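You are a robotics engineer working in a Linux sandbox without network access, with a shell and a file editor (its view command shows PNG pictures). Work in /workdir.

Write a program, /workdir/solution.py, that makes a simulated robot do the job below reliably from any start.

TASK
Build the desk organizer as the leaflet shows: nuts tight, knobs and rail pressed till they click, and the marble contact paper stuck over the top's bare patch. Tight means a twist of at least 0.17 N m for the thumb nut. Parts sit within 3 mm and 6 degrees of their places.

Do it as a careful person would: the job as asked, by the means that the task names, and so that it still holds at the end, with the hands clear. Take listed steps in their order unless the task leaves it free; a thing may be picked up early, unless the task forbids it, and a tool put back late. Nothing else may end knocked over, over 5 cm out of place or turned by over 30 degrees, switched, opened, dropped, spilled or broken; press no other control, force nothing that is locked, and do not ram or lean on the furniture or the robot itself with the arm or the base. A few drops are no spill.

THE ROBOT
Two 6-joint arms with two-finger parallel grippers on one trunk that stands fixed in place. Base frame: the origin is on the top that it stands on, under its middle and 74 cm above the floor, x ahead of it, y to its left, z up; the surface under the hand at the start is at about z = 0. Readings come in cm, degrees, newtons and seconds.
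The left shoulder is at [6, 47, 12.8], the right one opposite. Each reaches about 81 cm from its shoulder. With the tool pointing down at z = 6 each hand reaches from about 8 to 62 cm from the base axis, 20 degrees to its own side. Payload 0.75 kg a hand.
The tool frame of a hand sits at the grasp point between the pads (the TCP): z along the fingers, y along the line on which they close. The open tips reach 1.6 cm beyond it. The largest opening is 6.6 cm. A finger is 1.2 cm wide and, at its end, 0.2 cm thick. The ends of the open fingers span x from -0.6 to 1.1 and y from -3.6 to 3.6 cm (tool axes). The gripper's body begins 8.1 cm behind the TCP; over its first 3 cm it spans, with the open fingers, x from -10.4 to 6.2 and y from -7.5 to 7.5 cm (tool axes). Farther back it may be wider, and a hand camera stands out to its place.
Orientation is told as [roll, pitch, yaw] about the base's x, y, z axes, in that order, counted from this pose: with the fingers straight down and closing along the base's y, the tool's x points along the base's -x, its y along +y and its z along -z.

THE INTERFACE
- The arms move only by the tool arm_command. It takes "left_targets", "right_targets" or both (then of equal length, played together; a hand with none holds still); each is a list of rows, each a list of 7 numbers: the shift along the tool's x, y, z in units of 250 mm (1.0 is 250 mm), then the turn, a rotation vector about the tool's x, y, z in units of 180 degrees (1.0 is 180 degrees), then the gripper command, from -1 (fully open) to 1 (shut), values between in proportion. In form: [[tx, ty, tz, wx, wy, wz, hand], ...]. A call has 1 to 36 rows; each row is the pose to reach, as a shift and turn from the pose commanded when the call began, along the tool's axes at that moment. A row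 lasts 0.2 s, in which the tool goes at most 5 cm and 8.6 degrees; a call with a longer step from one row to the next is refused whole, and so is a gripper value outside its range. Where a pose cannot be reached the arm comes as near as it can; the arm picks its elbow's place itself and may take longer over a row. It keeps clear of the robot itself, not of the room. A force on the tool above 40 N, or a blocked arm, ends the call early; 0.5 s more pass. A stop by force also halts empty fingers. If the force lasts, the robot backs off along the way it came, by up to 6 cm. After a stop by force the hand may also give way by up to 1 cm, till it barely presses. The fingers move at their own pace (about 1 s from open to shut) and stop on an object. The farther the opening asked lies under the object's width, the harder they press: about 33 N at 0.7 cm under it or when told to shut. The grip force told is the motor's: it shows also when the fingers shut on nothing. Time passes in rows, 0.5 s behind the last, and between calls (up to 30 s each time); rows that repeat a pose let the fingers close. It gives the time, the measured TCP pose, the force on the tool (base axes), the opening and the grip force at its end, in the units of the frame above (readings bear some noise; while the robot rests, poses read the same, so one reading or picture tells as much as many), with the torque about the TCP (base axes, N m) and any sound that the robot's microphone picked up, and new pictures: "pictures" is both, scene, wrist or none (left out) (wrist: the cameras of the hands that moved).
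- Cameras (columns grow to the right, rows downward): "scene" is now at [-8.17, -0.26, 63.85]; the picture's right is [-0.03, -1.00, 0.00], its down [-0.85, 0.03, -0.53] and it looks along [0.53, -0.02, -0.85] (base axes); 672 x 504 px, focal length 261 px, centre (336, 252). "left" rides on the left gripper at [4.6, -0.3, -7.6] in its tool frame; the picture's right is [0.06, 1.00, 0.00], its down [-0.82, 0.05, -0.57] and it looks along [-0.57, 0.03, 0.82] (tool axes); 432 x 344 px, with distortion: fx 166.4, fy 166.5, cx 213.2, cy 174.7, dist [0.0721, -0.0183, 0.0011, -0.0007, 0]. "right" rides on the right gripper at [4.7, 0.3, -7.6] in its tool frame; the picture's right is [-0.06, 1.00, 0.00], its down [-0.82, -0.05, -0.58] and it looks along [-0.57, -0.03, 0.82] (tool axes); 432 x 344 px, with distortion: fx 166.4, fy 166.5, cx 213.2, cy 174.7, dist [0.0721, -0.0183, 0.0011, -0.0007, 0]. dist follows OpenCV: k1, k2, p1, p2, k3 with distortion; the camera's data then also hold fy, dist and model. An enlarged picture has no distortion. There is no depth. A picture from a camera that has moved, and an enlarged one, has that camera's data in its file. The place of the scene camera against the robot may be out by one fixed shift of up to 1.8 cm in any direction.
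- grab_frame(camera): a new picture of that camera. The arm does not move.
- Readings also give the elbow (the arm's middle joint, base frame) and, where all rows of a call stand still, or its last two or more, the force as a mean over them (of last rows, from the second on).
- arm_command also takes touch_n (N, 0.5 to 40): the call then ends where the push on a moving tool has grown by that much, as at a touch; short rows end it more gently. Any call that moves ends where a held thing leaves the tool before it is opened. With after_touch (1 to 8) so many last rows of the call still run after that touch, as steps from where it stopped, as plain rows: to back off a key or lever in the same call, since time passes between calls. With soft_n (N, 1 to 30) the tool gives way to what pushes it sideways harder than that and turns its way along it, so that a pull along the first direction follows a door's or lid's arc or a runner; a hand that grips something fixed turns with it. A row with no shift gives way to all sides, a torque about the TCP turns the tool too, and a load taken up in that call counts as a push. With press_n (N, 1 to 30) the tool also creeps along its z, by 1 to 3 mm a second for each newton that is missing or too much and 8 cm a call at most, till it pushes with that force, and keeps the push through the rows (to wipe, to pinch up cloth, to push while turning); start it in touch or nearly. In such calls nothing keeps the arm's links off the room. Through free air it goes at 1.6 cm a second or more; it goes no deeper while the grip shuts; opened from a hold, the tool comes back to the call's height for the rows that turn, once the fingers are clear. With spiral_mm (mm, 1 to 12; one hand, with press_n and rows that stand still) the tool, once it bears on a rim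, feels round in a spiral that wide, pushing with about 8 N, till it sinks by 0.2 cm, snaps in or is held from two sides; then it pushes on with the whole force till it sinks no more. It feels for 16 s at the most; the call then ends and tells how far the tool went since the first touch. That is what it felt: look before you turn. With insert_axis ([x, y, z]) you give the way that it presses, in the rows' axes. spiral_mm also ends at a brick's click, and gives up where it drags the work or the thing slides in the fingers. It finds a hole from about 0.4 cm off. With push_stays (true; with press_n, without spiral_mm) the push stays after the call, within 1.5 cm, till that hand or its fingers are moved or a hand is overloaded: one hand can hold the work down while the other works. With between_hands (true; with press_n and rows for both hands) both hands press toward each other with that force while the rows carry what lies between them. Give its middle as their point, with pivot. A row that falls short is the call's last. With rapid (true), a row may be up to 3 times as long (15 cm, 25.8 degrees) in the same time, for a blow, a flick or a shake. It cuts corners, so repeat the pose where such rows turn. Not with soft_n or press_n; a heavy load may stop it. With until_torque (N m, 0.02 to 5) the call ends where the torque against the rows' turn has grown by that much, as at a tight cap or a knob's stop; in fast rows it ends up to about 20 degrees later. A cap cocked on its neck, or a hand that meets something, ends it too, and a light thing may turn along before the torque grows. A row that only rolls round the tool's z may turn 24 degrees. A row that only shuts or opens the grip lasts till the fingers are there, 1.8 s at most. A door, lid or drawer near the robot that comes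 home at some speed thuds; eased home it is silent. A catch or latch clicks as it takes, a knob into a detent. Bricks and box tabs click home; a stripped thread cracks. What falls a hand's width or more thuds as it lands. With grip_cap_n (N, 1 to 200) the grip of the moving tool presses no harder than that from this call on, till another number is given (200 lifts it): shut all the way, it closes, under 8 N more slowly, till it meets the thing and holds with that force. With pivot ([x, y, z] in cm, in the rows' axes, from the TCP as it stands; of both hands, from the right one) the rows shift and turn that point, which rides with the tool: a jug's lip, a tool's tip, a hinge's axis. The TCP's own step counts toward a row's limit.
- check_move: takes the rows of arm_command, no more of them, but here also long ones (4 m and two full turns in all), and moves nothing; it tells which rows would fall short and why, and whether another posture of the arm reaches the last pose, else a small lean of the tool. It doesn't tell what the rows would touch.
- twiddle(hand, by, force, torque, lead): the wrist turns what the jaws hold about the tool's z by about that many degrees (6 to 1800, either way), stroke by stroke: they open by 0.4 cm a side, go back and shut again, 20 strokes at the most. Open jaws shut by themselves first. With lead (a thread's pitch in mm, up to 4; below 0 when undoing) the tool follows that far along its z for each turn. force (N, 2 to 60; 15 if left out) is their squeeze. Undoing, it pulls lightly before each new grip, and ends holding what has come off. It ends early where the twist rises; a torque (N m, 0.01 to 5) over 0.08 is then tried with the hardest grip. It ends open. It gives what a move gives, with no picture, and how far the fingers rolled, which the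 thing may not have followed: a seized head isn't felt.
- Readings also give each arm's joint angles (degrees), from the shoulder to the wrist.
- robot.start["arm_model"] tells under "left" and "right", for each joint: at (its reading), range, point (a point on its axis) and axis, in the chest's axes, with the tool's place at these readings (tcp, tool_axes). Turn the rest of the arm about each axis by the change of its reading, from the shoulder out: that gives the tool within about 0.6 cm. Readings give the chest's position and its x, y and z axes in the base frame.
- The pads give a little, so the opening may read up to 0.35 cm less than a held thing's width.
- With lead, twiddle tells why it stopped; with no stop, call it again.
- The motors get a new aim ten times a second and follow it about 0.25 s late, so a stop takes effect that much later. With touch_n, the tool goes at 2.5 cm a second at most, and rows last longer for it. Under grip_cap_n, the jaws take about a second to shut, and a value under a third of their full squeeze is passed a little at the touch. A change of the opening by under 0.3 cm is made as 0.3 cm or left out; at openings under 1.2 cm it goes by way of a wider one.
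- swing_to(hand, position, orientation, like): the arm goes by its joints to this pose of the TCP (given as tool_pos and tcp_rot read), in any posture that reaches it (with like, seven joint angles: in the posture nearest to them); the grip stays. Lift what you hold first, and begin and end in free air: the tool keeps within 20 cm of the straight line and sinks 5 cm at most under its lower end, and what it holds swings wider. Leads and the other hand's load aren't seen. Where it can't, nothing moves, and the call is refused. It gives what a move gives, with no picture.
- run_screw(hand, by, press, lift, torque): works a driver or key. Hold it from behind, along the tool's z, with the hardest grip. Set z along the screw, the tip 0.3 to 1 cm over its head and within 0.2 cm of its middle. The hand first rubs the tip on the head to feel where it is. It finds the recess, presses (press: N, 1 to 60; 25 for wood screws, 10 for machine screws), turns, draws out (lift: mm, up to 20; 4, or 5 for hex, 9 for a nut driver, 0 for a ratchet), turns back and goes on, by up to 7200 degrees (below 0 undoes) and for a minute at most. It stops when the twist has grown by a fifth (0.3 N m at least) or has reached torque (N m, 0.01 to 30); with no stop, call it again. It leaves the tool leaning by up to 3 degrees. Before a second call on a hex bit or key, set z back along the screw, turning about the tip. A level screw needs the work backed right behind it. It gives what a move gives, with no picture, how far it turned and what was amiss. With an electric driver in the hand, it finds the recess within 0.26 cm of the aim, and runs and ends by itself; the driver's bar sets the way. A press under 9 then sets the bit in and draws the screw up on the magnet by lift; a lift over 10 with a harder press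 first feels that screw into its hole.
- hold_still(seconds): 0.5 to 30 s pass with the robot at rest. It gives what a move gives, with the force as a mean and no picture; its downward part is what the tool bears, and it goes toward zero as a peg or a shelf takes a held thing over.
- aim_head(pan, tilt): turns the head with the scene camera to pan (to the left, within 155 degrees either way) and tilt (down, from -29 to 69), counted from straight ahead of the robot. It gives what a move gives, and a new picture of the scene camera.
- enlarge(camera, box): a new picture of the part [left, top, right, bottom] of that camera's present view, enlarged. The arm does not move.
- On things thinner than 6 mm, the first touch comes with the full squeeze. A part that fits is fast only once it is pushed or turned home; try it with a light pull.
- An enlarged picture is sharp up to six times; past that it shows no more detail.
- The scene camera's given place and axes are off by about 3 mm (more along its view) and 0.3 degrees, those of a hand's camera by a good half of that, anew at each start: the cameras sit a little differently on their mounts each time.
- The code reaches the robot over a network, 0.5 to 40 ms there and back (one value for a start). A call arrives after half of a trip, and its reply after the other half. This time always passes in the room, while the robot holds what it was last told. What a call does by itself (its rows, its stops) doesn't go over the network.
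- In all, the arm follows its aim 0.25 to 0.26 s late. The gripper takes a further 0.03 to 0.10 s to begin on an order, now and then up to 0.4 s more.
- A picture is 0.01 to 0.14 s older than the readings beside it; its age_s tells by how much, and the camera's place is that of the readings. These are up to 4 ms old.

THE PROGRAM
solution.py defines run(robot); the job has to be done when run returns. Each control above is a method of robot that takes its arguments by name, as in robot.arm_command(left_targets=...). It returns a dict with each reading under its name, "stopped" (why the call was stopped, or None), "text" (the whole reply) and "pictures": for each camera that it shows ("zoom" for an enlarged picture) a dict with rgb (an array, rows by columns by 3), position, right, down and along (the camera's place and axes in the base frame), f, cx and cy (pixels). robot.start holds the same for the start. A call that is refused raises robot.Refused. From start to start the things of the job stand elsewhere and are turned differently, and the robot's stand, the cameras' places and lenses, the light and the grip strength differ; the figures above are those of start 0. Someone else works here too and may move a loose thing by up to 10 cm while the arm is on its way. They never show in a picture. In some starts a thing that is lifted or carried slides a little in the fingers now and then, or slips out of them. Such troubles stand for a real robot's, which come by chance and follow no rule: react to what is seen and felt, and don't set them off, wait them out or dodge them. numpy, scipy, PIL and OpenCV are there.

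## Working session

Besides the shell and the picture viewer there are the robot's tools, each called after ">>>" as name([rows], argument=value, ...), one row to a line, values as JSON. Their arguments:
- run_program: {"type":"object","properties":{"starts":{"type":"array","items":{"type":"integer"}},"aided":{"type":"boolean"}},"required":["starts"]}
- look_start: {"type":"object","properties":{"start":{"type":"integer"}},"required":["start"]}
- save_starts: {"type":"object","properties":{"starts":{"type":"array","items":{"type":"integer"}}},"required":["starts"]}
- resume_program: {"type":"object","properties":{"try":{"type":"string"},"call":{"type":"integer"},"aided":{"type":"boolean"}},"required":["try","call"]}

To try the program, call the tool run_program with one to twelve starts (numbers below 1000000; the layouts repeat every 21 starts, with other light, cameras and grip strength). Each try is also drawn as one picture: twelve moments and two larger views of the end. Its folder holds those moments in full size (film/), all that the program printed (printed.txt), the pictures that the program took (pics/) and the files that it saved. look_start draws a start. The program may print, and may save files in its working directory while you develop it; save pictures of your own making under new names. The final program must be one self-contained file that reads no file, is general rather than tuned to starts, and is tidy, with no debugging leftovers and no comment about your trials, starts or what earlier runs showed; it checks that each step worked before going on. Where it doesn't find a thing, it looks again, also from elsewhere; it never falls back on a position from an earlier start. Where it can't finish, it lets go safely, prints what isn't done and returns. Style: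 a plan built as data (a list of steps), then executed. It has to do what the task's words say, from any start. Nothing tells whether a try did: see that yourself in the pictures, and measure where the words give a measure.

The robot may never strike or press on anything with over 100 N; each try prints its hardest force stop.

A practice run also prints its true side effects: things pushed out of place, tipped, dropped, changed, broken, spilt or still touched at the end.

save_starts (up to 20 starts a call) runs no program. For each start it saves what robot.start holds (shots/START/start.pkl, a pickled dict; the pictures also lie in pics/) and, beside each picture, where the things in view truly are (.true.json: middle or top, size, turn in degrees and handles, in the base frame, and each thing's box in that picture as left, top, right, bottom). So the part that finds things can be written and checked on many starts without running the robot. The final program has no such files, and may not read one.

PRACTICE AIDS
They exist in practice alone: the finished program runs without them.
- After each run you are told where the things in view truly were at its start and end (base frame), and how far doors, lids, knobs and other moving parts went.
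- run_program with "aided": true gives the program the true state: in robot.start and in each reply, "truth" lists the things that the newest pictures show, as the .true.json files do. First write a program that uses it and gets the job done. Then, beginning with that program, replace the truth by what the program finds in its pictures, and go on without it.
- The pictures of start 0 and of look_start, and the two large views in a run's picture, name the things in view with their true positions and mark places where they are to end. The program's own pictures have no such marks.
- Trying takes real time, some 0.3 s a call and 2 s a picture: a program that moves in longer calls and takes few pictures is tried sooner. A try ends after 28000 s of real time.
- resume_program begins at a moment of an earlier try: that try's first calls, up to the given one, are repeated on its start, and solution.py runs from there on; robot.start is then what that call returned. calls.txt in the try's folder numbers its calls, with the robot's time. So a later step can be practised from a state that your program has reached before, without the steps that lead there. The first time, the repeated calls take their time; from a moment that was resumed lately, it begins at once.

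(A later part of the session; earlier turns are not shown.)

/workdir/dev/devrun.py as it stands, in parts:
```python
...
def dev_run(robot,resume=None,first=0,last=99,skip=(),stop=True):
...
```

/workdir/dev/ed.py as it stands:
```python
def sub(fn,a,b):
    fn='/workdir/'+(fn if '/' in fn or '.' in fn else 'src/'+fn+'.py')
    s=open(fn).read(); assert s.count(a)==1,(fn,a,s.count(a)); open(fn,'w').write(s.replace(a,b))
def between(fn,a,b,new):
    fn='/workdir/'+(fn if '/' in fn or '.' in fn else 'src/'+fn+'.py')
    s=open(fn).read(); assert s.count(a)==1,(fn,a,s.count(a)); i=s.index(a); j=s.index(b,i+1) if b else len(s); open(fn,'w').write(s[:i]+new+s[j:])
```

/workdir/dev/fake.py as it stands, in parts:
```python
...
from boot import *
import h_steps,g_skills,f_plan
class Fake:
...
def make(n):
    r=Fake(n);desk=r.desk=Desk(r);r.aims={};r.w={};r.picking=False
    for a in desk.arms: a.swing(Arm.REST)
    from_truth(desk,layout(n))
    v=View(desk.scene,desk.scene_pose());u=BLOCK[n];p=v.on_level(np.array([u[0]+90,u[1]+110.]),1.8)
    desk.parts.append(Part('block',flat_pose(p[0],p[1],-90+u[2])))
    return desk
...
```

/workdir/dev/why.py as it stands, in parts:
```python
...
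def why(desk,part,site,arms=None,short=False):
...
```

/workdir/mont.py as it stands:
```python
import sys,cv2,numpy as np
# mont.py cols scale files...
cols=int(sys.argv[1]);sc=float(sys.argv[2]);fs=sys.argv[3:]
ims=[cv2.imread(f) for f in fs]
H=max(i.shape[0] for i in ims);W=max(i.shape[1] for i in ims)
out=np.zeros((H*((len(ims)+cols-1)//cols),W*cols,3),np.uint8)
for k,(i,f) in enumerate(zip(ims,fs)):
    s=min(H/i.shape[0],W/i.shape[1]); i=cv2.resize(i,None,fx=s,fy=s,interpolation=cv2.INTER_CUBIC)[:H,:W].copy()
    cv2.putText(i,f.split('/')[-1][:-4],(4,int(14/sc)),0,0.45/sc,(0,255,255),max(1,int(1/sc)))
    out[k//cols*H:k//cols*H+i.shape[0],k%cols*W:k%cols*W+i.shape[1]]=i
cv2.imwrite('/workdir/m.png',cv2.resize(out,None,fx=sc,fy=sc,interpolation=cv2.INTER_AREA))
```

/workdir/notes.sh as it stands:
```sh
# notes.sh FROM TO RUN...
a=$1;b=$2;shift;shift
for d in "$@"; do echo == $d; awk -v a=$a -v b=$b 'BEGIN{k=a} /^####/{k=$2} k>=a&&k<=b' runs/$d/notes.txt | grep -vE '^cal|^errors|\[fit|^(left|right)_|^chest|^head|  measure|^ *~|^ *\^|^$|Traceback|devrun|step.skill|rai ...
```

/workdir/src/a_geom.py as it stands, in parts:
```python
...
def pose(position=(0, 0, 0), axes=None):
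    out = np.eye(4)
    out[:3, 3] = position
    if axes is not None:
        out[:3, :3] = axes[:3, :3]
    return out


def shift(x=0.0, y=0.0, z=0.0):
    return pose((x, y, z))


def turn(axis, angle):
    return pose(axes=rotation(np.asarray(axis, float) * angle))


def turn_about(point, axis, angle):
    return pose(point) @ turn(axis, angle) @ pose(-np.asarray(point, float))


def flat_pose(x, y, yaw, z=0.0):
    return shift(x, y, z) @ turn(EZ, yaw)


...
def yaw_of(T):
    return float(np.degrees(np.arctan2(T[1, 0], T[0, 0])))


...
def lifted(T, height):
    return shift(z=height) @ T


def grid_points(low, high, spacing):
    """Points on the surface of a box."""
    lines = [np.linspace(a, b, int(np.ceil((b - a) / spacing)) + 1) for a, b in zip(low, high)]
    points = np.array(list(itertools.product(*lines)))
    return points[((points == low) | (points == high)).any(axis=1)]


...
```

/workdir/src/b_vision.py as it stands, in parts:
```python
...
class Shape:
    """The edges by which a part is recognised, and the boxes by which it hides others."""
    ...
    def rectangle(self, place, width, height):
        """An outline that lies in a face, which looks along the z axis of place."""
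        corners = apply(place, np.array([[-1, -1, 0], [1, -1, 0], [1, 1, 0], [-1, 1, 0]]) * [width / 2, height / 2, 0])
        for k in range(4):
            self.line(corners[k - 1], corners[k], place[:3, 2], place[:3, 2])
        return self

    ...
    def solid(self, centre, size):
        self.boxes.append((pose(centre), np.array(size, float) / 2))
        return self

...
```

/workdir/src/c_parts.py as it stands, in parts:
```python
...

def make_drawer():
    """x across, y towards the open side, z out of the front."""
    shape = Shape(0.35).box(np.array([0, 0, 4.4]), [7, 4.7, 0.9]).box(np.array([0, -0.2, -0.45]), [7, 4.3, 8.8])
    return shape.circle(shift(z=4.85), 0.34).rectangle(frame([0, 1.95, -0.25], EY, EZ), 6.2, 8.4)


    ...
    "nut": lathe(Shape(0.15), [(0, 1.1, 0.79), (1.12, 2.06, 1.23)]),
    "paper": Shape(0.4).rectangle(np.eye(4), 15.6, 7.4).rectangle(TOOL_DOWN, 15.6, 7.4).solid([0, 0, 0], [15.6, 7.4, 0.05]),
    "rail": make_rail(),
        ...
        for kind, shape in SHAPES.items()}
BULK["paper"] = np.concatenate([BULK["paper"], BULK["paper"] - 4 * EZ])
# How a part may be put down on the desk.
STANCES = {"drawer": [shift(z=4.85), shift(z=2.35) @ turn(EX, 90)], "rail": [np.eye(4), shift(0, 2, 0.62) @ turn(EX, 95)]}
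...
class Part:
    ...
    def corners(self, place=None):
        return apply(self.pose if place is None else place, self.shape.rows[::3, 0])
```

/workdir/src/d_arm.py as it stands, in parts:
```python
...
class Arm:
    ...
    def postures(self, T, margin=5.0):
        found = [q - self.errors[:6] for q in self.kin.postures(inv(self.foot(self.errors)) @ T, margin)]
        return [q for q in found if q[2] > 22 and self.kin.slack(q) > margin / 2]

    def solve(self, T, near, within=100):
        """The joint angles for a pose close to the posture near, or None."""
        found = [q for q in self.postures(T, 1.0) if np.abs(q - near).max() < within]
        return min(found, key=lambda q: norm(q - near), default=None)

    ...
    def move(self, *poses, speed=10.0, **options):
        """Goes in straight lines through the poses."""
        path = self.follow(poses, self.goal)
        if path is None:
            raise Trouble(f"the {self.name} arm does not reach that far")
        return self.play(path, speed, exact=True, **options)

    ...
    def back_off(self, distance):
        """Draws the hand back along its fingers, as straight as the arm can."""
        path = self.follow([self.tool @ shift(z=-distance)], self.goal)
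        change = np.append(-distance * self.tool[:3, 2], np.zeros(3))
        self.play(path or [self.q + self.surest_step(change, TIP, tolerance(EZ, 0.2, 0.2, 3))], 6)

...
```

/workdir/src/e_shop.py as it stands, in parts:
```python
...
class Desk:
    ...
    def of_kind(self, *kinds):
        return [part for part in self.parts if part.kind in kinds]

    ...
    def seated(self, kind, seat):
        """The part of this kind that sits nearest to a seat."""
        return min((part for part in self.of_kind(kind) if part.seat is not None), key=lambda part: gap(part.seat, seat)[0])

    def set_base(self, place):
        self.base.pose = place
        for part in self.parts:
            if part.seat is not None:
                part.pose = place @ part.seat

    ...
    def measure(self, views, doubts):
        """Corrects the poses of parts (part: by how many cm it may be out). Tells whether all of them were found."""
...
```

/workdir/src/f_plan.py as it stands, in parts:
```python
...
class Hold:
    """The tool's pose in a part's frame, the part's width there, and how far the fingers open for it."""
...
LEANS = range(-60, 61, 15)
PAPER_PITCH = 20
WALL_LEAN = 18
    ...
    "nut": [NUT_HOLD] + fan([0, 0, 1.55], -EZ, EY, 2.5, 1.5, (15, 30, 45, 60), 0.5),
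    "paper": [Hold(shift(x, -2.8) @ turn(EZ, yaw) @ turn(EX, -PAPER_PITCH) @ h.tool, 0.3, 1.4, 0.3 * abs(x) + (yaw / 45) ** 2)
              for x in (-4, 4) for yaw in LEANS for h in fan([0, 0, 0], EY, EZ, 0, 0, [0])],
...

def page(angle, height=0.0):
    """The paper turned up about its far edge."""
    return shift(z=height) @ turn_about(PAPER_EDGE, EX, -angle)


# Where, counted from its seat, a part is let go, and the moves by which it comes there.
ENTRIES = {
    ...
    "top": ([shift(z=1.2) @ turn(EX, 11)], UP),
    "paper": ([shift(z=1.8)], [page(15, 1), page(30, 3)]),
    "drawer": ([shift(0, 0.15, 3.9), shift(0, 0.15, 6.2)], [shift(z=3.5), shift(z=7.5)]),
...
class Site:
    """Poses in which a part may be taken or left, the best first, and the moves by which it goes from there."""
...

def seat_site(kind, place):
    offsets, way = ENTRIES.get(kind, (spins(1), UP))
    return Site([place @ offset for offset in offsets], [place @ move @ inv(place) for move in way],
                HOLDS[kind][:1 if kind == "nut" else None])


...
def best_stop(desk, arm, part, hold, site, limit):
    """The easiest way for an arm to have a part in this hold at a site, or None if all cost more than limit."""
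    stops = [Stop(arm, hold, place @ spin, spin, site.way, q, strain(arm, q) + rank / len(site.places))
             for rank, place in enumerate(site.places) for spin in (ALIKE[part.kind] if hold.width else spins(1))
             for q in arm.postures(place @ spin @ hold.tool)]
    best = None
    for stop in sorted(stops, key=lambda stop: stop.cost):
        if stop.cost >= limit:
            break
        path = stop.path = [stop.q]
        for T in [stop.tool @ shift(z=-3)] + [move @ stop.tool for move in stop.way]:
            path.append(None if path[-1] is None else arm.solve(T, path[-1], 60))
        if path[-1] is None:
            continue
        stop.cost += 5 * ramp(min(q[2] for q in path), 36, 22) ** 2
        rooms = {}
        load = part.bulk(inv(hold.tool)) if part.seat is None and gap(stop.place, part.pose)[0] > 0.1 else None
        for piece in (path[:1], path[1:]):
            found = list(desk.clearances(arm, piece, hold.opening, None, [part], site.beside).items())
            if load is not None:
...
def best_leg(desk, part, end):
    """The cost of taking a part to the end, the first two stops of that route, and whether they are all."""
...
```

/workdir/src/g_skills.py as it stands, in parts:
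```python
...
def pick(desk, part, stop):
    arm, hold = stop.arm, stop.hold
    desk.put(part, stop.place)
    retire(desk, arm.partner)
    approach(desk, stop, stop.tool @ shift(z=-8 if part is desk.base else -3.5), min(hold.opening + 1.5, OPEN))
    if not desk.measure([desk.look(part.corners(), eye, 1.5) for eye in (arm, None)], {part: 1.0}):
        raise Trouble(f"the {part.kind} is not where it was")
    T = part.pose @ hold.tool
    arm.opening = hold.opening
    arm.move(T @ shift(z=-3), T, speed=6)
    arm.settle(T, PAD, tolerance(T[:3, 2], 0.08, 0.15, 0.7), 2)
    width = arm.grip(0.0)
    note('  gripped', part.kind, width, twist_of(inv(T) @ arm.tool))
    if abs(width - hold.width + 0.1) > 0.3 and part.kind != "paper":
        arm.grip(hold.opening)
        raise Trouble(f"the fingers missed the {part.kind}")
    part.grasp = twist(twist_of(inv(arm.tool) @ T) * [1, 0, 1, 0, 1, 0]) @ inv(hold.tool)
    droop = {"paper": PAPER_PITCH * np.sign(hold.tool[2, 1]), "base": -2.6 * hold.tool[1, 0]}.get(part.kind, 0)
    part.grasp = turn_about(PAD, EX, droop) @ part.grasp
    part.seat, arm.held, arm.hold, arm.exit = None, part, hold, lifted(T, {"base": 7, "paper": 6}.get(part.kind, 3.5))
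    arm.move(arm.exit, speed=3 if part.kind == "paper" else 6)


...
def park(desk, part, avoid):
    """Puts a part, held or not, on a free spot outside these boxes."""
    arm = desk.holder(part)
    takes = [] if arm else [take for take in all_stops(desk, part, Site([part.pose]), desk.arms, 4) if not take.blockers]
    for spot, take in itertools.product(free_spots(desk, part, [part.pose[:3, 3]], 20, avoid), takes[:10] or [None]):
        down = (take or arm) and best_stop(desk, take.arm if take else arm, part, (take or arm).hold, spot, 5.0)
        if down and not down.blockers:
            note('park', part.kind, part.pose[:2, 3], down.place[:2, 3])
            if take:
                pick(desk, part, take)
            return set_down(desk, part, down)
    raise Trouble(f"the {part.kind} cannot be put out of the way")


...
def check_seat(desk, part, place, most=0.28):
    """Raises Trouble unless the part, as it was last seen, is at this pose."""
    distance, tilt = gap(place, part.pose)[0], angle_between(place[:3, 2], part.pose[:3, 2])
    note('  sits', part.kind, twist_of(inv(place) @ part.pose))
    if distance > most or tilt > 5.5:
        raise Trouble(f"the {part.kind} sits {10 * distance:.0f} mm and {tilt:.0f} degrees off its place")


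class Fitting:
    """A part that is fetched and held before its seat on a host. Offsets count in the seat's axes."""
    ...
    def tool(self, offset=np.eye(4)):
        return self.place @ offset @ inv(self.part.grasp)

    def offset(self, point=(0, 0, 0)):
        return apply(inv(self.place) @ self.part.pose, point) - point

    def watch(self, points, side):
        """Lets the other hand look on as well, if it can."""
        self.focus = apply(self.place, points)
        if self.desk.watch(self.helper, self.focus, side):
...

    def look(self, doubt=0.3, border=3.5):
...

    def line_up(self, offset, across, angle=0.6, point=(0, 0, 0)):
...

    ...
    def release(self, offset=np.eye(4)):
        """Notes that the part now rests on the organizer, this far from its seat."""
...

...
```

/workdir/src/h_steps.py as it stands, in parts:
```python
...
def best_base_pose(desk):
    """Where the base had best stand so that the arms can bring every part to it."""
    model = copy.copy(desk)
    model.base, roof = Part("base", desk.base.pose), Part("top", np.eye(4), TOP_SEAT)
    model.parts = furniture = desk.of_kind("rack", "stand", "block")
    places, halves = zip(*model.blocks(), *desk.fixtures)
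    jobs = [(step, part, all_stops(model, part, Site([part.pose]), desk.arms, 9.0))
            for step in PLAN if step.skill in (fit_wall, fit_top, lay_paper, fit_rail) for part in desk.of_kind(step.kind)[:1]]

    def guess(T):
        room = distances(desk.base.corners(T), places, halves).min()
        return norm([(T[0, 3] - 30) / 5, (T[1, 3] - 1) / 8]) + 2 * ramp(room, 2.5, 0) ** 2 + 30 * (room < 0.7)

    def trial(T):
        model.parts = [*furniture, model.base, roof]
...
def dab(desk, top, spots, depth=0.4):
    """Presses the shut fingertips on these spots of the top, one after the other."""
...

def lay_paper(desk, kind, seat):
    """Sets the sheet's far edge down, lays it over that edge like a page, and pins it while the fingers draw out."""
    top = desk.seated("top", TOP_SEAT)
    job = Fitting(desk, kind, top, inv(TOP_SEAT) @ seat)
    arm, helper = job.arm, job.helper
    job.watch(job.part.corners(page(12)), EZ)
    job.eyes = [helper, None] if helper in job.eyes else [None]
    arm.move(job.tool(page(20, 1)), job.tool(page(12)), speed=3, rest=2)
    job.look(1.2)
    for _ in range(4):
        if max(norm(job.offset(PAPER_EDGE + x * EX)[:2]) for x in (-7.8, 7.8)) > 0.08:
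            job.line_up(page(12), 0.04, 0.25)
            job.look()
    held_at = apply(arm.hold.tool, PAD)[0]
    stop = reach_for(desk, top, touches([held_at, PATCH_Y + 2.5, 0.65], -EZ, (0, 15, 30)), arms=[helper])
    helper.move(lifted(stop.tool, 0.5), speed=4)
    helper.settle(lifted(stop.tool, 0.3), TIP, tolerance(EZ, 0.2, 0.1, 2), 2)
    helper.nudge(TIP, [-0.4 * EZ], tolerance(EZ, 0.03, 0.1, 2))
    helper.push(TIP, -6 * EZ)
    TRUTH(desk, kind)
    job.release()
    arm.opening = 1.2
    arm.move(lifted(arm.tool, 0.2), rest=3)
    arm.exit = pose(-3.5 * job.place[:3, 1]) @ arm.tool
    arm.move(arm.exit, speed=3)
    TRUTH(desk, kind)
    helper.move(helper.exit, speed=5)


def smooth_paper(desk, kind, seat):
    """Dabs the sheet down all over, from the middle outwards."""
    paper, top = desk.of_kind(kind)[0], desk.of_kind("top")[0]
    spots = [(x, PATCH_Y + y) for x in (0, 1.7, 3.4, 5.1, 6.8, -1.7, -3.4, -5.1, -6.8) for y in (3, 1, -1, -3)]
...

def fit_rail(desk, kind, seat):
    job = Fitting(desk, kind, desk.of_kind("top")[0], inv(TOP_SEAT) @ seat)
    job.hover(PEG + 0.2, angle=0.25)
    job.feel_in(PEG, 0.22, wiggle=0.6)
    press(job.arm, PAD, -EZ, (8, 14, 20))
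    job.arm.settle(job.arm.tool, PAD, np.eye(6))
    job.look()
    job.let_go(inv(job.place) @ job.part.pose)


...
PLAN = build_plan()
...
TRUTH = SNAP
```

View /workdir/m.png

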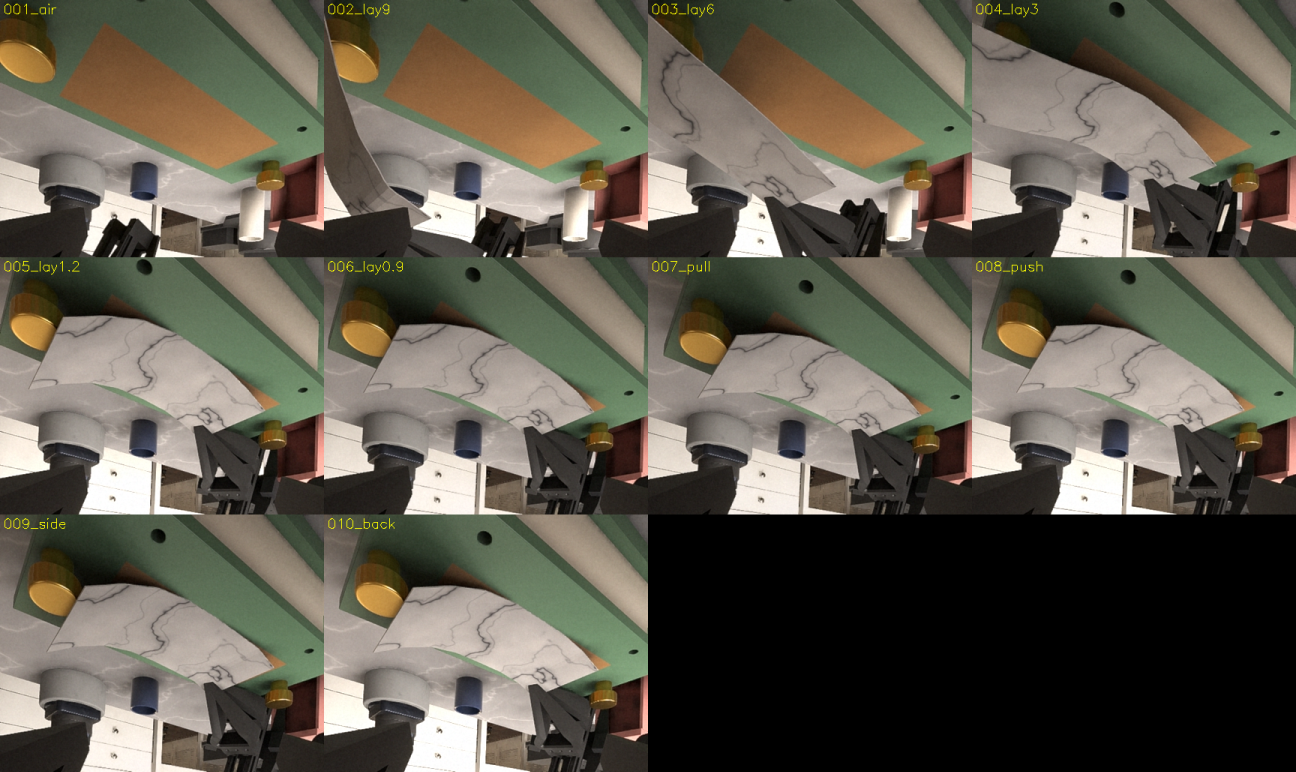

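```bash
cd /workdir; cat > /tmp/e.py <<'EOF'
from ed import *
between('h_steps','def lay_paper','def fit_rail','''def lay_paper(desk, kind, seat):
    """Trails the sheet onto the top on its far edge, where the glue does not take, lines it up and lays it flat."""
    job = Fitting(desk, kind, desk.seated("top", TOP_SEAT), inv(TOP_SEAT) @ seat)
    arm = job.arm
    job.part.grasp = inv(PAPER_RAISE @ arm.hold.tool)
    arm.move(*(job.tool(move) for move in TRAIL[::-1]), speed=6, rest=2)
    job.watch(job.part.corners(TRAIL[0]), EZ)
    job.eyes = [job.helper, None] if job.helper in job.eyes else [None]
    job.look(1.2)
    for _ in range(5):
        if max(norm(job.offset(PAPER_EDGE + x * EX)[:2]) for x in (-7, 7)) > 0.07:
            job.line_up(TRAIL[0], 0.035, 0.2, PAPER_EDGE)
            job.look()
    TRUTH(desk, kind)
    arm.move(job.tool(page(7)), job.tool(page(-1)), speed=2, rest=4)
    TRUTH(desk, kind)
    job.release()
    arm.opening, arm.exit = 1.2, None
    arm.move(lifted(arm.tool, 0.2), rest=3)
    arm.back_off(3.5)
    job.look(0.4)


def smooth_paper(desk, kind, seat):
    """Dabs the sheet down all over, from the middle outwards."""
    paper, top = desk.seated(kind, seat), desk.seated("top", TOP_SEAT)
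    spots = [(side * x, PATCH_Y + y) for side in (-1, 1) for x in np.linspace(0.8, 7, 5) for y in (-1.8, 1.8)]
    desk.measure(dab(desk, top, spots), {desk.base: 0.4, paper: 0.6})
    check_seat(desk, paper, top.pose @ inv(TOP_SEAT) @ seat)


''')
sub('g_skills','''    droop = {"paper": PAPER_PITCH * np.sign(hold.tool[2, 1]), "base": -2.6 * hold.tool[1, 0]}.get(part.kind, 0)
    part.grasp = turn_about(PAD, EX, droop) @ part.grasp
    part.seat, arm.held, arm.hold, arm.exit = None, part, hold, lifted(T, {"base": 7, "paper": 6}.get(part.kind, 3.5))
    arm.move(arm.exit, speed=3 if part.kind == "paper" else 6)
''','''    if part is desk.base:
        part.grasp = turn_about(PAD, EX, -BASE_DROOP * hold.tool[1, 0]) @ part.grasp
    part.seat, arm.held, arm.hold, arm.exit = None, part, hold, stop.way[-1] @ T
    arm.move(*(move @ T for move in stop.way), speed=6)
''')
sub('g_skills',''' > 0.3 and part.kind != "paper":''',' > 0.3:')
sub('g_skills','Site([part.pose]), desk.arms, 4)','take_site(part), desk.arms, 4)')
sub('h_steps','Site([part.pose]), desk.arms, 9.0)','take_site(part), desk.arms, 9.0)')
sub('f_plan','Site([part.pose]), desk.arms, 9.0)','take_site(part), desk.arms, 9.0)')
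sub('f_plan','PAPER_PITCH = 20','BASE_DROOP = 2.6')
between('f_plan','    "paper": [Hold(shift(x, -2.8)','    "rail":','''    "paper": [Hold(shift(7.05, -2.8) @ turn(EY, -bend) @ turn(EZ, yaw) @ h.tool, 0.1, 0.8 + bend / 25,
                   ((yaw - 70) / 45) ** 2 + ((bend - 30) / 20) ** 2)
              for bend in (25, 35, 50) for yaw in (30, 45, 60, 75, 90) for h in fan([0, 0, 0], EY, EZ, 0, 0, [0])],
''')
between('f_plan','def page(','# Where, counted','''def page(angle):
    """The paper turned up about its far edge."""
    return turn_about(PAPER_EDGE, EX, -angle)


# The paper's held end stays raised over the top. The hand peels it off its block, and draws it on from the far end.
PAPER_RAISE = shift(-0.3, 0, 1.3)
PEEL = [shift(-2, 0, 3.5), shift(-7.5, 0, 13), shift(-7.5, 0, 19)]
TRAIL = [page(15) @ shift(x, 0, z) for x, z in ((0, 0), (-4, 2), (-9, 5), (-14, 8), (-18, 9.5), (-18, 17))]
EXITS = {"base": [shift(z=3), shift(z=7)], "paper": PEEL}
''')
sub('f_plan','([shift(z=1.8)], [page(15, 1), page(30, 3)])','([PAPER_RAISE], TRAIL)')
sub('f_plan','def seat_site(','''def take_site(part):
    return Site([part.pose], [part.pose @ move @ inv(part.pose) for move in EXITS.get(part.kind, ())] or UP)


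def seat_site(''')
sub('c_parts','''BULK["paper"] = np.concatenate([BULK["paper"], BULK["paper"] - 4 * EZ])
''','''# The paper hangs from its end while it is carried.
BULK["paper"] = grid_points([2, -3.7, -14], [7.8, 3.7, 0], 2.0)
''')
sub('c_parts','''Shape(0.4).rectangle(np.eye(4), 15.6, 7.4).rectangle(TOOL_DOWN, 15.6, 7.4).solid([0, 0, 0], [15.6, 7.4, 0.05])''','make_paper()')
sub('c_parts','def make_drawer','''def make_paper():
    """The outline leaves out the end that is bent up in the fingers."""
    shape = Shape(0.3).rectangle(np.eye(4), 15.6, 7.4).solid([0, 0, 0], [15.6, 7.4, 0.03])
    shape.rows = shape.rows[shape.rows[:, 0, 0] < 3]
    return shape


def make_drawer''')
EOF
cd dev; python3 - < /tmp/e.py; cd ..; cat > solution.py <<'EOF'
import sys;sys.path.insert(0,'/workdir/dev')
from devrun import *
def run(robot): dev_run(robot,resume='/workdir/runs/025_start0/end.pkl',first=10)
EOF
cd dev; (python3 fake.py 0 1 2 3 4 5 6 7 8 9 > /tmp/f1.txt 2>&1 &  python3 fake.py 10 11 12 13 14 15 16 17 18 19 > /tmp/f2.txt 2>&1 &) ; sleep 25; cat /tmp/f1.txt
```

```text
0 <32,1,-87:33> <30,1,-90:33> <30,1,-75:33> <29,0,-60:33> <26,-3,-45:32> nut*R5 
   !!lay the paper over the patch: Trouble('no paper is in sight and within reach')
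 drawR5 PARK:knob draw*R4 sim 727 cpu 21
```

>>> resume_program(try="025_start0", call=484, aided=true)

```text
start 0: the program ran to its end; ended at 561 s after 2 calls; force stops 0; side effects: none; picture: runs/036_start0/film.png
truly, at the start (base frame, cm): organizer base middle [32.0, 0.7, 4.2], turned -87.0 degrees; short upright middle [27.4, 40.1, 3.6], turned -81.0 degrees; short upright middle [29.4, 27.7, 3.6], turned -81.0 degrees; short upright middle [32.9, 34.6, 3.6], turned -81.0 degrees; back panel middle [37.5, 35.4, 3.6], turned -81.0 degrees; top panel middle [42.0, 36.1, 6.6], turned -81.0 degrees; little drawer middle [48.3, -28.7, 4.9], turned 103.0 degrees; little drawer middle [32.0, -45.2, 4.9], turned -179.0 degrees; tall cup middle [16.0, -27.1, 4.5], turned -104.0 degrees; short cup middle [8.9, -7.8, 2.3], turned -84.0 degrees; marble contact paper middle [35.8, -26.8, 6.0], turned -98.0 degrees; thumb nut middle [22.2, -8.1, 1.1], turned 173.0 degrees; thumb nut middle [63.0, -26.9, 1.1], turned 103.0 degrees; drawer knob middle [53.0, 30.0, 1.3], turned 25.0 degrees; drawer knob middle [19.3, 10.4, 1.3], turned 72.0 degrees; brass rail middle [49.3, -5.3, 2.1], turned 46.0 degrees
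truly, at the end (base frame, cm): organizer base middle [32.1, 0.5, 4.2], turned -88.0 degrees; short upright middle [31.8, -4.1, 3.8], turned -178.0 degrees; short upright middle [31.3, 11.9, 3.8], turned -178.0 degrees; short upright middle [31.5, 3.9, 3.8], turned 2.0 degrees; back panel middle [36.9, 4.0, 3.8], turned -88.0 degrees; top panel middle [32.0, 3.9, 7.0], turned -88.0 degrees; little drawer middle [48.3, -28.7, 4.9], turned 103.0 degrees; little drawer middle [32.0, -45.2, 4.9], turned -179.0 degrees; tall cup middle [16.0, -27.1, 4.5], turned -104.0 degrees; short cup middle [8.9, -7.8, 2.3], turned -84.0 degrees; marble contact paper middle [35.8, -26.8, 6.0], turned -98.0 degrees; thumb nut middle [31.6, 14.1, 8.4], turned 7.0 degrees; thumb nut middle [32.3, -6.3, 8.4], turned 1.0 degrees; drawer knob middle [19.3, 10.4, 1.3], turned 72.0 degrees; brass rail middle [49.3, -5.3, 2.1], turned 46.0 degrees; fittings block middle [46.6, 0.3, 0.9], turned -90.0 degrees
10 lay the paper over the patch FAILED Trouble('no paper is in sight and within reach') call 484
```

```bash
cd /workdir; sh notes.sh 10 20 036_start0; cat /tmp/f1.txt /tmp/f2.txt
```

```text
== 036_start0
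#### 10 lay the paper over the patch call 484 t 0
 File "/workdir/src/h_steps.py", line 210, in lay_paper
 job = Fitting(desk, kind, desk.seated("top", TOP_SEAT), inv(TOP_SEAT) @ seat)
 File "/workdir/src/g_skills.py", line 149, in __init__
 self.part, self.stop = fetch(desk, kind, site)
 File "/workdir/src/g_skills.py", line 97, in fetch
d_arm.Trouble: no paper is in sight and within reach
 TRUE paper [27.41 2.74 6.] yaw -10 tilt 0 [6.0, 6.1]
0 <32,1,-87:33> <30,1,-90:33> <30,1,-75:33> <29,0,-60:33> <26,-3,-45:32> nut*R5 
   !!lay the paper over the patch: Trouble('no paper is in sight and within reach')
 drawR5 PARK:knob draw*R4 sim 727 cpu 21
1 <23,3,-12:31> <30,3,-90:32> <29,2,-75:33> <26,1,-60:34> <24,-2,-45:32> baseR4 PARK:knob nut*R4 nut*R4 
   !!lay the paper over the patch: Trouble('no paper is in sight and within reach')
 draw*R4 draw*R4 sim 768 cpu 22
10 <30,1,-89:33> <30,1,-90:33> <30,1,-75:32> <30,1,-60:32> <30,0,-45:31> topL6 PARK:rail nut*R4 
   !!lay the paper over the patch: Trouble('no paper is in sight and within reach')
 draw*R8 drawR5 PARK:short cup [8s] draw*R5 sim 777 cpu 30
11 <17,11,-90:32> <30,1,-90:32> <30,1,-75:32> <30,1,-60:32> <30,0,-45:31> nut*R4 
   !!lay the paper over the patch: Trouble('no paper is in sight and within reach')
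 draw*R5 knob*R6 
   !!set the tall cup in: Trouble('the left arm finds no free way')
 sim 703 cpu 19
```

```bash
cd /workdir; pkill -f fake.py; cat > /tmp/e.py <<'EOF'
from ed import *
sub('f_plan','([PAPER_RAISE], TRAIL)','([lifted(PAPER_RAISE, 0.7)], TRAIL)')
EOF
cd dev; python3 - < /tmp/e.py; cat > /tmp/p.py <<'EOF'
from why import *
for n in range(20):
    desk=make(n);B=desk.base.pose
    if n in (1,6,11,16,17,18): B=flat_pose(29,1,-90);desk.set_base(B)
    p=desk.of_kind('paper')[0]
    desk.parts=[q for q in desk.parts if q.kind not in('upright','back')]
    desk.of_kind('top')[0].seat=TOP_SEAT
    for k,q in zip((-1,1),desk.of_kind('nut')): q.seat=shift(MIDDLE+k*STUD_X,0,ROOF)
    desk.set_base(B)
    site=seat_site('paper',B@PLAN[10].seat)
    c,a,b,_=best_leg(desk,p,site)
    print(n,p.pose[:2,3],round(yaw_of(p.pose)),round(c,1),a and (HOLDS['paper'].index(a.hold),a.q.round(),b.q.round(),[x.kind for x in a.blockers+b.blockers]))
    if not a: why(desk,p,take_site(p),short=True);why(desk,p,site,short=True)
EOF
python3 - < /tmp/p.py
```

```text
0 [ 35.8 -26.8] -98 6.8 (8, array([-12.,   8., 145.,  75.,  70., 118.]), array([ 48.,  16., 121., -75., -42., -43.]), ['drawer'])
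1 [ 36.6 -23.1] -96 6.4 (6, array([ -1.,   5., 153., 101.,  60., 107.]), array([ 63.,  10., 131., -21., -29., -83.]), ['short cup'])
2 [ 33.9 -26.2] -89 7.4 (15, array([ -5.,  -7., 161., 102.,  51., -79.]), array([ 77.,   9., 127.,  55., -24.,  30.]), ['drawer'])
3 [ 26.9 -34.3] -93 7.6 (19, array([-33.,  -3., 150.,  47.,  75., -61.]), array([ 48.,  10., 121.,  86.,  35., -25.]), ['drawer'])
4 [ 35.6 -37.2] -92 4.4 (16, array([-33.,   3., 143.,  60.,  69., 115.]), array([ 45.,  -5., 143., -65., -25., -54.]), [])
5 [ 40.8 -37.7] -88 2.6 (8, array([-27.,  24., 117.,  52.,  87., 124.]), array([ 36.,   3., 141., -71., -46., -52.]), [])
6 [ 36.6 -32.6] -95 7.1 (19, array([-20.,   7., 136.,  57.,  71., -52.]), array([ 55.,  11., 121.,  92.,  28., -24.]), ['rail'])
7 [ 25.2 -34.2] -102 25.0 None
   r {'.': 18, 'FIX': 10, 'FIX+dra': 2}
   l {'.': 28, 'top': 1, '5': 1}
   r {'top': 5, '7': 1, '6': 1, '3': 6, '2': 5, '1': 1, 'path': 9, '4': 2}
8 [ 30.9 -28.5] -62 2.5 (8, array([-10.,  21., 121.,  46.,  90., 119.]), array([ 50.,  14., 123., -64., -36., -48.]), [])
9 [ 43.6 -25.8] -87 10.3 (7, array([ -8.,  18., 129.,  80.,  67., -60.]), array([ 82.,  14., 125.,  46., -31.,  52.]), ['tall cup', 'drawer'])
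10 [ 38.5 -26. ] -86 2.2 (6, array([-10.,  12., 140.,  80.,  68., 114.]), array([ 61.,  10., 131., -26., -29., -79.]), [])
11 [ 38.5 -29.1] -90 6.2 (6, array([-17.,  11., 142.,  78.,  69., 112.]), array([ 63.,  10., 131., -20., -29., -83.]), ['rail'])
12 [ 38.4 -27.6] -87 2.3 (6, array([-14.,  12., 140.,  78.,  69., 113.]), array([ 57.,  17., 120., -35., -26., -71.]), [])
13 [ 39.4 -28.7] -81 6.1 (6, array([-15.,  16., 132.,  70.,  74., 116.]), array([ 65.,  10., 131., -16., -28., -86.]), ['drawer'])
14 [ 39.7 -31.6] -74 2.9 (19, array([-13.,  22., 111.,  46.,  84., -50.]), array([ 46.,   7., 126.,  89.,  35., -27.]), [])
15 [ 38.1 -29.4] -98 6.9 (26, array([  -3.,  -10.,  147., -114.,  -41.,  -41.]), array([  68.,   -2.,  129.,   -1.,   10., -105.]), [])
16 [ 26. -31.] -75 2.5 (8, array([-22.,  11., 141.,  46.,  84., 112.]), array([ 54.,  12., 126., -63., -37., -50.]), [])
17 [ 40.5 -28. ] -108 3.3 (19, array([ -7.,   3., 142.,  76.,  56., -47.]), array([ 55.,  11., 121.,  92.,  28., -24.]), [])
18 [ 35.3 -27.5] -103 3.2 (19, array([ -9.,  -2., 148.,  72.,  59., -50.]), array([ 55.,  11., 121.,  92.,  28., -24.]), [])
19 [ 39.1 -27.4] -75 2.1 (6, array([-12.,  19., 127.,  67.,  76., 118.]), array([ 59.,  11., 129., -26., -28., -79.]), [])
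```

```bash
cd /workdir; cat > /tmp/e.py <<'EOF'
from ed import *
sub('f_plan','lifted(PAPER_RAISE, 0.7)','lifted(PAPER_RAISE, 1.2)')
sub('f_plan','PAPER_RAISE = shift(-0.3, 0, 1.3)','PAPER_RAISE = shift(-0.1, 0, 0.6)')
between('f_plan','    "paper": [Hold(shift(7.05','    "rail":','''    "paper": [Hold(shift(6.3, 0, 0.15) @ turn(EY, -bend) @ flat_pose(0.8, -2.8, yaw) @ h.tool, 0.1, 1.4 + bend / 28,
                   ((yaw - 70) / 45) ** 2 + ((bend - 30) / 20) ** 2)
              for bend in (25, 35, 50, 65) for yaw in (45, 60, 75, 90, 105) for h in fan([0, 0, 0], EY, EZ, 0, 0, [0])],
''')
sub('f_plan','for q in arm.postures(place @ spin @ hold.tool)]','for q in arm.postures(place @ spin @ hold.tool) if q[4] > 0 or part.kind != "paper"]')
EOF
cd dev; python3 - < /tmp/e.py; python3 - < /tmp/p.py | sed 's/array//g;s/  */ /g'
```

```text
0 [ 35.8 -26.8] -98 6.8 (5, ([-11., 2., 155., 92., 63., -71.]), ([ 54., 12., 128., 138., 31., -68.]), ['drawer'])
1 [ 36.6 -23.1] -96 3.6 (17, ([ 1., 3., 140., 72., 59., -46.]), ([ 55., 10., 121., 90., 28., -23.]), [])
2 [ 33.9 -26.2] -89 10.6 (17, ([ -7., 4., 139., 62., 67., -49.]), ([ 59., 9., 122., 94., 25., -23.]), ['tall cup', 'drawer'])
3 [ 26.9 -34.3] -93 6.3 (17, ([-33., -5., 150., 47., 76., -60.]), ([ 47., 10., 121., 85., 35., -23.]), ['drawer'])
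4 [ 35.6 -37.2] -92 3.3 (25, ([-25., -8., 143., 52., 59., -51.]), ([ 49., -7., 133., 45., 17., 16.]), [])
5 [ 40.8 -37.7] -88 2.4 (17, ([-24., 18., 117., 48., 82., -50.]), ([ 38., -1., 135., 89., 37., -30.]), [])
6 [ 36.6 -32.6] -95 6.8 (17, ([-20., 6., 136., 57., 71., -51.]), ([ 55., 10., 121., 90., 28., -22.]), ['rail'])
7 [ 25.2 -34.2] -102 25.0 None
 r {'.': 14, 'FIX': 20, 'FIX+dra': 1, '6': 2, '1': 2, 'path': 1}
 l {'.': 38, 'path': 2}
 r {'7': 1, 'path': 26, '3': 3, '2': 3, 'nut': 2, '1': 1, '4': 2, '5': 2}
8 [ 30.9 -28.5] -62 3.0 (5, ([-14., 16., 130., 56., 83., -67.]), ([ 58., 11., 128., 156., 27., -80.]), [])
9 [ 43.6 -25.8] -87 7.2 (14, ([ -5., 11., 130., 74., 59., 127.]), ([ 83., 11., 120., -101., 22., 17.]), ['drawer'])
10 [ 38.5 -26. ] -86 2.9 (5, ([-10., 12., 138., 79., 68., -64.]), ([ 60., 10., 131., 151., 29., -77.]), [])
11 [ 38.5 -29.1] -90 6.7 (17, ([-11., 10., 129., 58., 71., -48.]), ([ 55., 10., 121., 90., 28., -23.]), ['rail'])
12 [ 38.4 -27.6] -87 2.8 (5, ([-14., 11., 139., 77., 69., -65.]), ([ 56., 16., 120., 142., 26., -69.]), [])
13 [ 39.4 -28.7] -81 6.9 (12, ([-12., 4., 144., 84., 58., 108.]), ([ 76., 9., 127., -126., 23., 30.]), ['drawer'])
14 [ 39.7 -31.6] -74 2.3 (17, ([-12., 21., 111., 46., 85., -49.]), ([ 46., 7., 126., 87., 35., -26.]), [])
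15 [ 38.1 -29.4] -98 4.8 (25, ([ -2., -11., 146., 63., 42., -37.]), ([ 67., -2., 128., 2., 12., 70.]), [])
16 [ 26. -31.] -75 2.7 (17, ([-18., 2., 141., 44., 79., -59.]), ([ 55., 10., 121., 90., 28., -22.]), [])
17 [ 40.5 -28. ] -108 2.9 (17, ([ -7., 2., 141., 75., 56., -45.]), ([ 55., 10., 121., 90., 28., -23.]), [])
18 [ 35.3 -27.5] -103 2.9 (17, ([ -9., -3., 148., 71., 60., -48.]), ([ 55., 10., 121., 90., 28., -22.]), [])
19 [ 39.1 -27.4] -75 2.8 (5, ([-12., 19., 126., 67., 77., -61.]), ([ 58., 11., 129., 151., 28., -77.]), [])
```

```bash
cd /workdir; cat > /tmp/e.py <<'EOF'
from ed import *
sub('f_plan','arm.solve(T, path[-1], 60))','arm.solve(T, path[-1], 100 if part.kind == "paper" else 60))')
EOF
cd dev; python3 - < /tmp/e.py; sed -i 's/short=True/short=False/g' /tmp/p.py; python3 - < /tmp/p.py | sed 's/array//g;s/  */ /g' | sed -n 7,12p
```

```text
6 [ 36.6 -32.6] -95 6.8 (17, ([-20., 6., 136., 57., 71., -51.]), ([ 55., 10., 121., 90., 28., -22.]), ['rail'])
7 [ 25.2 -34.2] -102 25.0 None
 r . . . . FIX FIX FIX FIX+dra FIX 6 . . . . FIX FIX FIX FIX FIX 6 . . . . FIX FIX FIX FIX FIX 1 . . FIX FIX FIX FIX FIX FIX path 1
 l . . . . . . . . . . . . . . . . . . . . . . . . . . . . . . path path . . . . . . . .
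 r 7 path 3 path path 3 path 2 path nut 2 path 2 path path 3 path 1 path nut 4 5 4 5 path path path path path path path path path path path path path path path path
8 [ 30.9 -28.5] -62 3.0 (5, ([-14., 16., 130., 56., 83., -67.]), ([ 58., 11., 128., 156., 27., -80.]), [])
```

>>> resume_program(try="025_start0", call=484, aided=true)

```text
start 0: the program ran to its end; ended at 645 s after 66 calls; force stops 0; side effects: none; picture: runs/037_start0/film.png
truly, at the start (base frame, cm): organizer base middle [32.0, 0.7, 4.2], turned -87.0 degrees; short upright middle [27.4, 40.1, 3.6], turned -81.0 degrees; short upright middle [29.4, 27.7, 3.6], turned -81.0 degrees; short upright middle [32.9, 34.6, 3.6], turned -81.0 degrees; back panel middle [37.5, 35.4, 3.6], turned -81.0 degrees; top panel middle [42.0, 36.1, 6.6], turned -81.0 degrees; little drawer middle [48.3, -28.7, 4.9], turned 103.0 degrees; little drawer middle [32.0, -45.2, 4.9], turned -179.0 degrees; tall cup middle [16.0, -27.1, 4.5], turned -104.0 degrees; short cup middle [8.9, -7.8, 2.3], turned -84.0 degrees; marble contact paper middle [35.8, -26.8, 6.0], turned -98.0 degrees; thumb nut middle [22.2, -8.1, 1.1], turned 173.0 degrees; thumb nut middle [63.0, -26.9, 1.1], turned 103.0 degrees; drawer knob middle [53.0, 30.0, 1.3], turned 25.0 degrees; drawer knob middle [19.3, 10.4, 1.3], turned 72.0 degrees; brass rail middle [49.3, -5.3, 2.1], turned 46.0 degrees
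truly, at the end (base frame, cm): organizer base middle [32.0, 0.4, 4.2], turned -88.0 degrees; short upright middle [31.8, -4.2, 3.8], turned -178.0 degrees; short upright middle [31.2, 11.8, 3.8], turned -178.0 degrees; short upright middle [31.5, 3.8, 3.8], turned 2.0 degrees; back panel middle [36.8, 4.0, 3.8], turned -88.0 degrees; top panel middle [32.0, 3.8, 7.0], turned -88.0 degrees; little drawer middle [48.3, -28.7, 4.9], turned 103.0 degrees; little drawer middle [9.6, -22.2, 4.9], turned 20.0 degrees; tall cup middle [16.0, -27.1, 4.5], turned -104.0 degrees; short cup middle [8.9, -7.8, 2.3], turned -84.0 degrees; marble contact paper middle [31.1, 3.8, 7.4], turned -88.0 degrees; thumb nut middle [31.6, 14.0, 8.4], turned 7.0 degrees; thumb nut middle [32.3, -6.4, 8.4], turned 1.0 degrees; drawer knob middle [53.0, 30.0, 1.3], turned 25.0 degrees; drawer knob middle [19.3, 10.4, 1.3], turned 72.0 degrees; brass rail middle [49.3, -5.3, 2.1], turned 46.0 degrees
10 lay the paper over the patch FAILED Trouble('the paper or its seat is not to be seen') call 548
```

```bash
cd /workdir; sh notes.sh 10 20 037_start0
```

```text
== 037_start0
#### 10 lay the paper over the patch call 484 t 0
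leg paper True right 7.0 .07 [-13.16 1.81 154.85 95.86 62.73 -74.49] [52.56 10.29 129.31 142.95 30.88 -71.58] ['drawer']
park drawer [32. -45.2] [21.5 -22.5]
 gripped drawer 4.65 [-.03 -.06 .17 -.13 .32 .42]
leg paper True right 7.0 .07 [-13.16 1.81 154.85 95.86 62.73 -74.49] [52.56 10.29 129.31 142.95 30.88 -71.58] ['drawer']
park drawer [21.5 -22.5] [9.5 -22.5]
 gripped drawer 4.65 [-.02 .02 .02 .11 -.15 .33]
leg paper True right 3.0 .07 [-13.16 1.81 154.85 95.86 62.73 -74.49] [52.56 10.29 129.31 142.95 30.88 -71.58] []
 gripped paper .0 [. .05 -.03 -.25 .08 -.09]
 seen [-.11 .12 .94 -14.9 .1 1.06]
 lined [.02 .04 -.06 .01 .05 -.02]
 seen [.03 .2 .93 -14.9 .37 -.06]
 lined [-. .04 .08 .42 .37 -.22]
 seen [-.01 .14 .94 -14.5 .12 -.33]
 TRUE paper [-3.52 -.58 9.1] yaw 0 tilt 15 [7.4, 10.8]
 TRUE paper [-3.53 -.78 8.2] yaw 0 tilt 2 [7.4, 8.9]
 File "/workdir/src/h_steps.py", line 228, in lay_paper
 job.look(.4)
 File "/workdir/src/g_skills.py", line 177, in look
d_arm.Trouble: the paper or its seat is not to be seen
 TRUE paper [-3.43 -.78 7.4] yaw 0 tilt 0 [7.4, 7.5]
```

```bash
cd /workdir; grep -E 'measure|fit' runs/037_start0/notes.txt | tail -16; python3 mont.py 2 0.8 $(ls runs/037_start0/fits/*.jpg | tail -8 | head -4)
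```

```text
  [fit 15 call 541]
  measure base 0.99 [162, 205, 51, 96] [ 0.02  0.01 -0.    0.    0.    0.04]
  measure top 0.99 [162, 205, 51, 96] [-0.01  0.    0.01 -0.04  0.02 -0.02]
  measure paper 0.98 [60, 60] [ 0.04 -0.03  0.04  0.23 -0.1  -0.08]
  [fit 17 call 548]
  measure base 0.99 [129, 170, 46, 108] [-0.06 -0.09 -0.01  0.    0.   -0.01]
  measure top 0.99 [129, 170, 46, 108] [ 0.01 -0.01 -0.01  0.13 -0.09  0.05]
  measure paper 0.0 [0, 0] [0. 0. 0. 0. 0. 0.]
  [fit 19 call 548]
  measure base 0.99 [129, 170, 46, 94] [ 0.   -0.   -0.01  0.    0.   -0.  ]
  measure top 0.99 [129, 170, 46, 94] [ 0.    0.    0.    0.06 -0.01  0.03]
  measure paper 0.0 [0, 0] [0. 0. 0. 0. 0. 0.]
  [fit 21 call 548]
  measure base 0.99 [129, 170, 47, 95] [-0.   -0.   -0.01  0.    0.   -0.01]
  measure top 0.99 [129, 170, 47, 95] [ 0.    0.    0.    0.01 -0.01  0.02]
  measure paper 0.0 [0, 0] [0. 0. 0. 0. 0. 0.]
```

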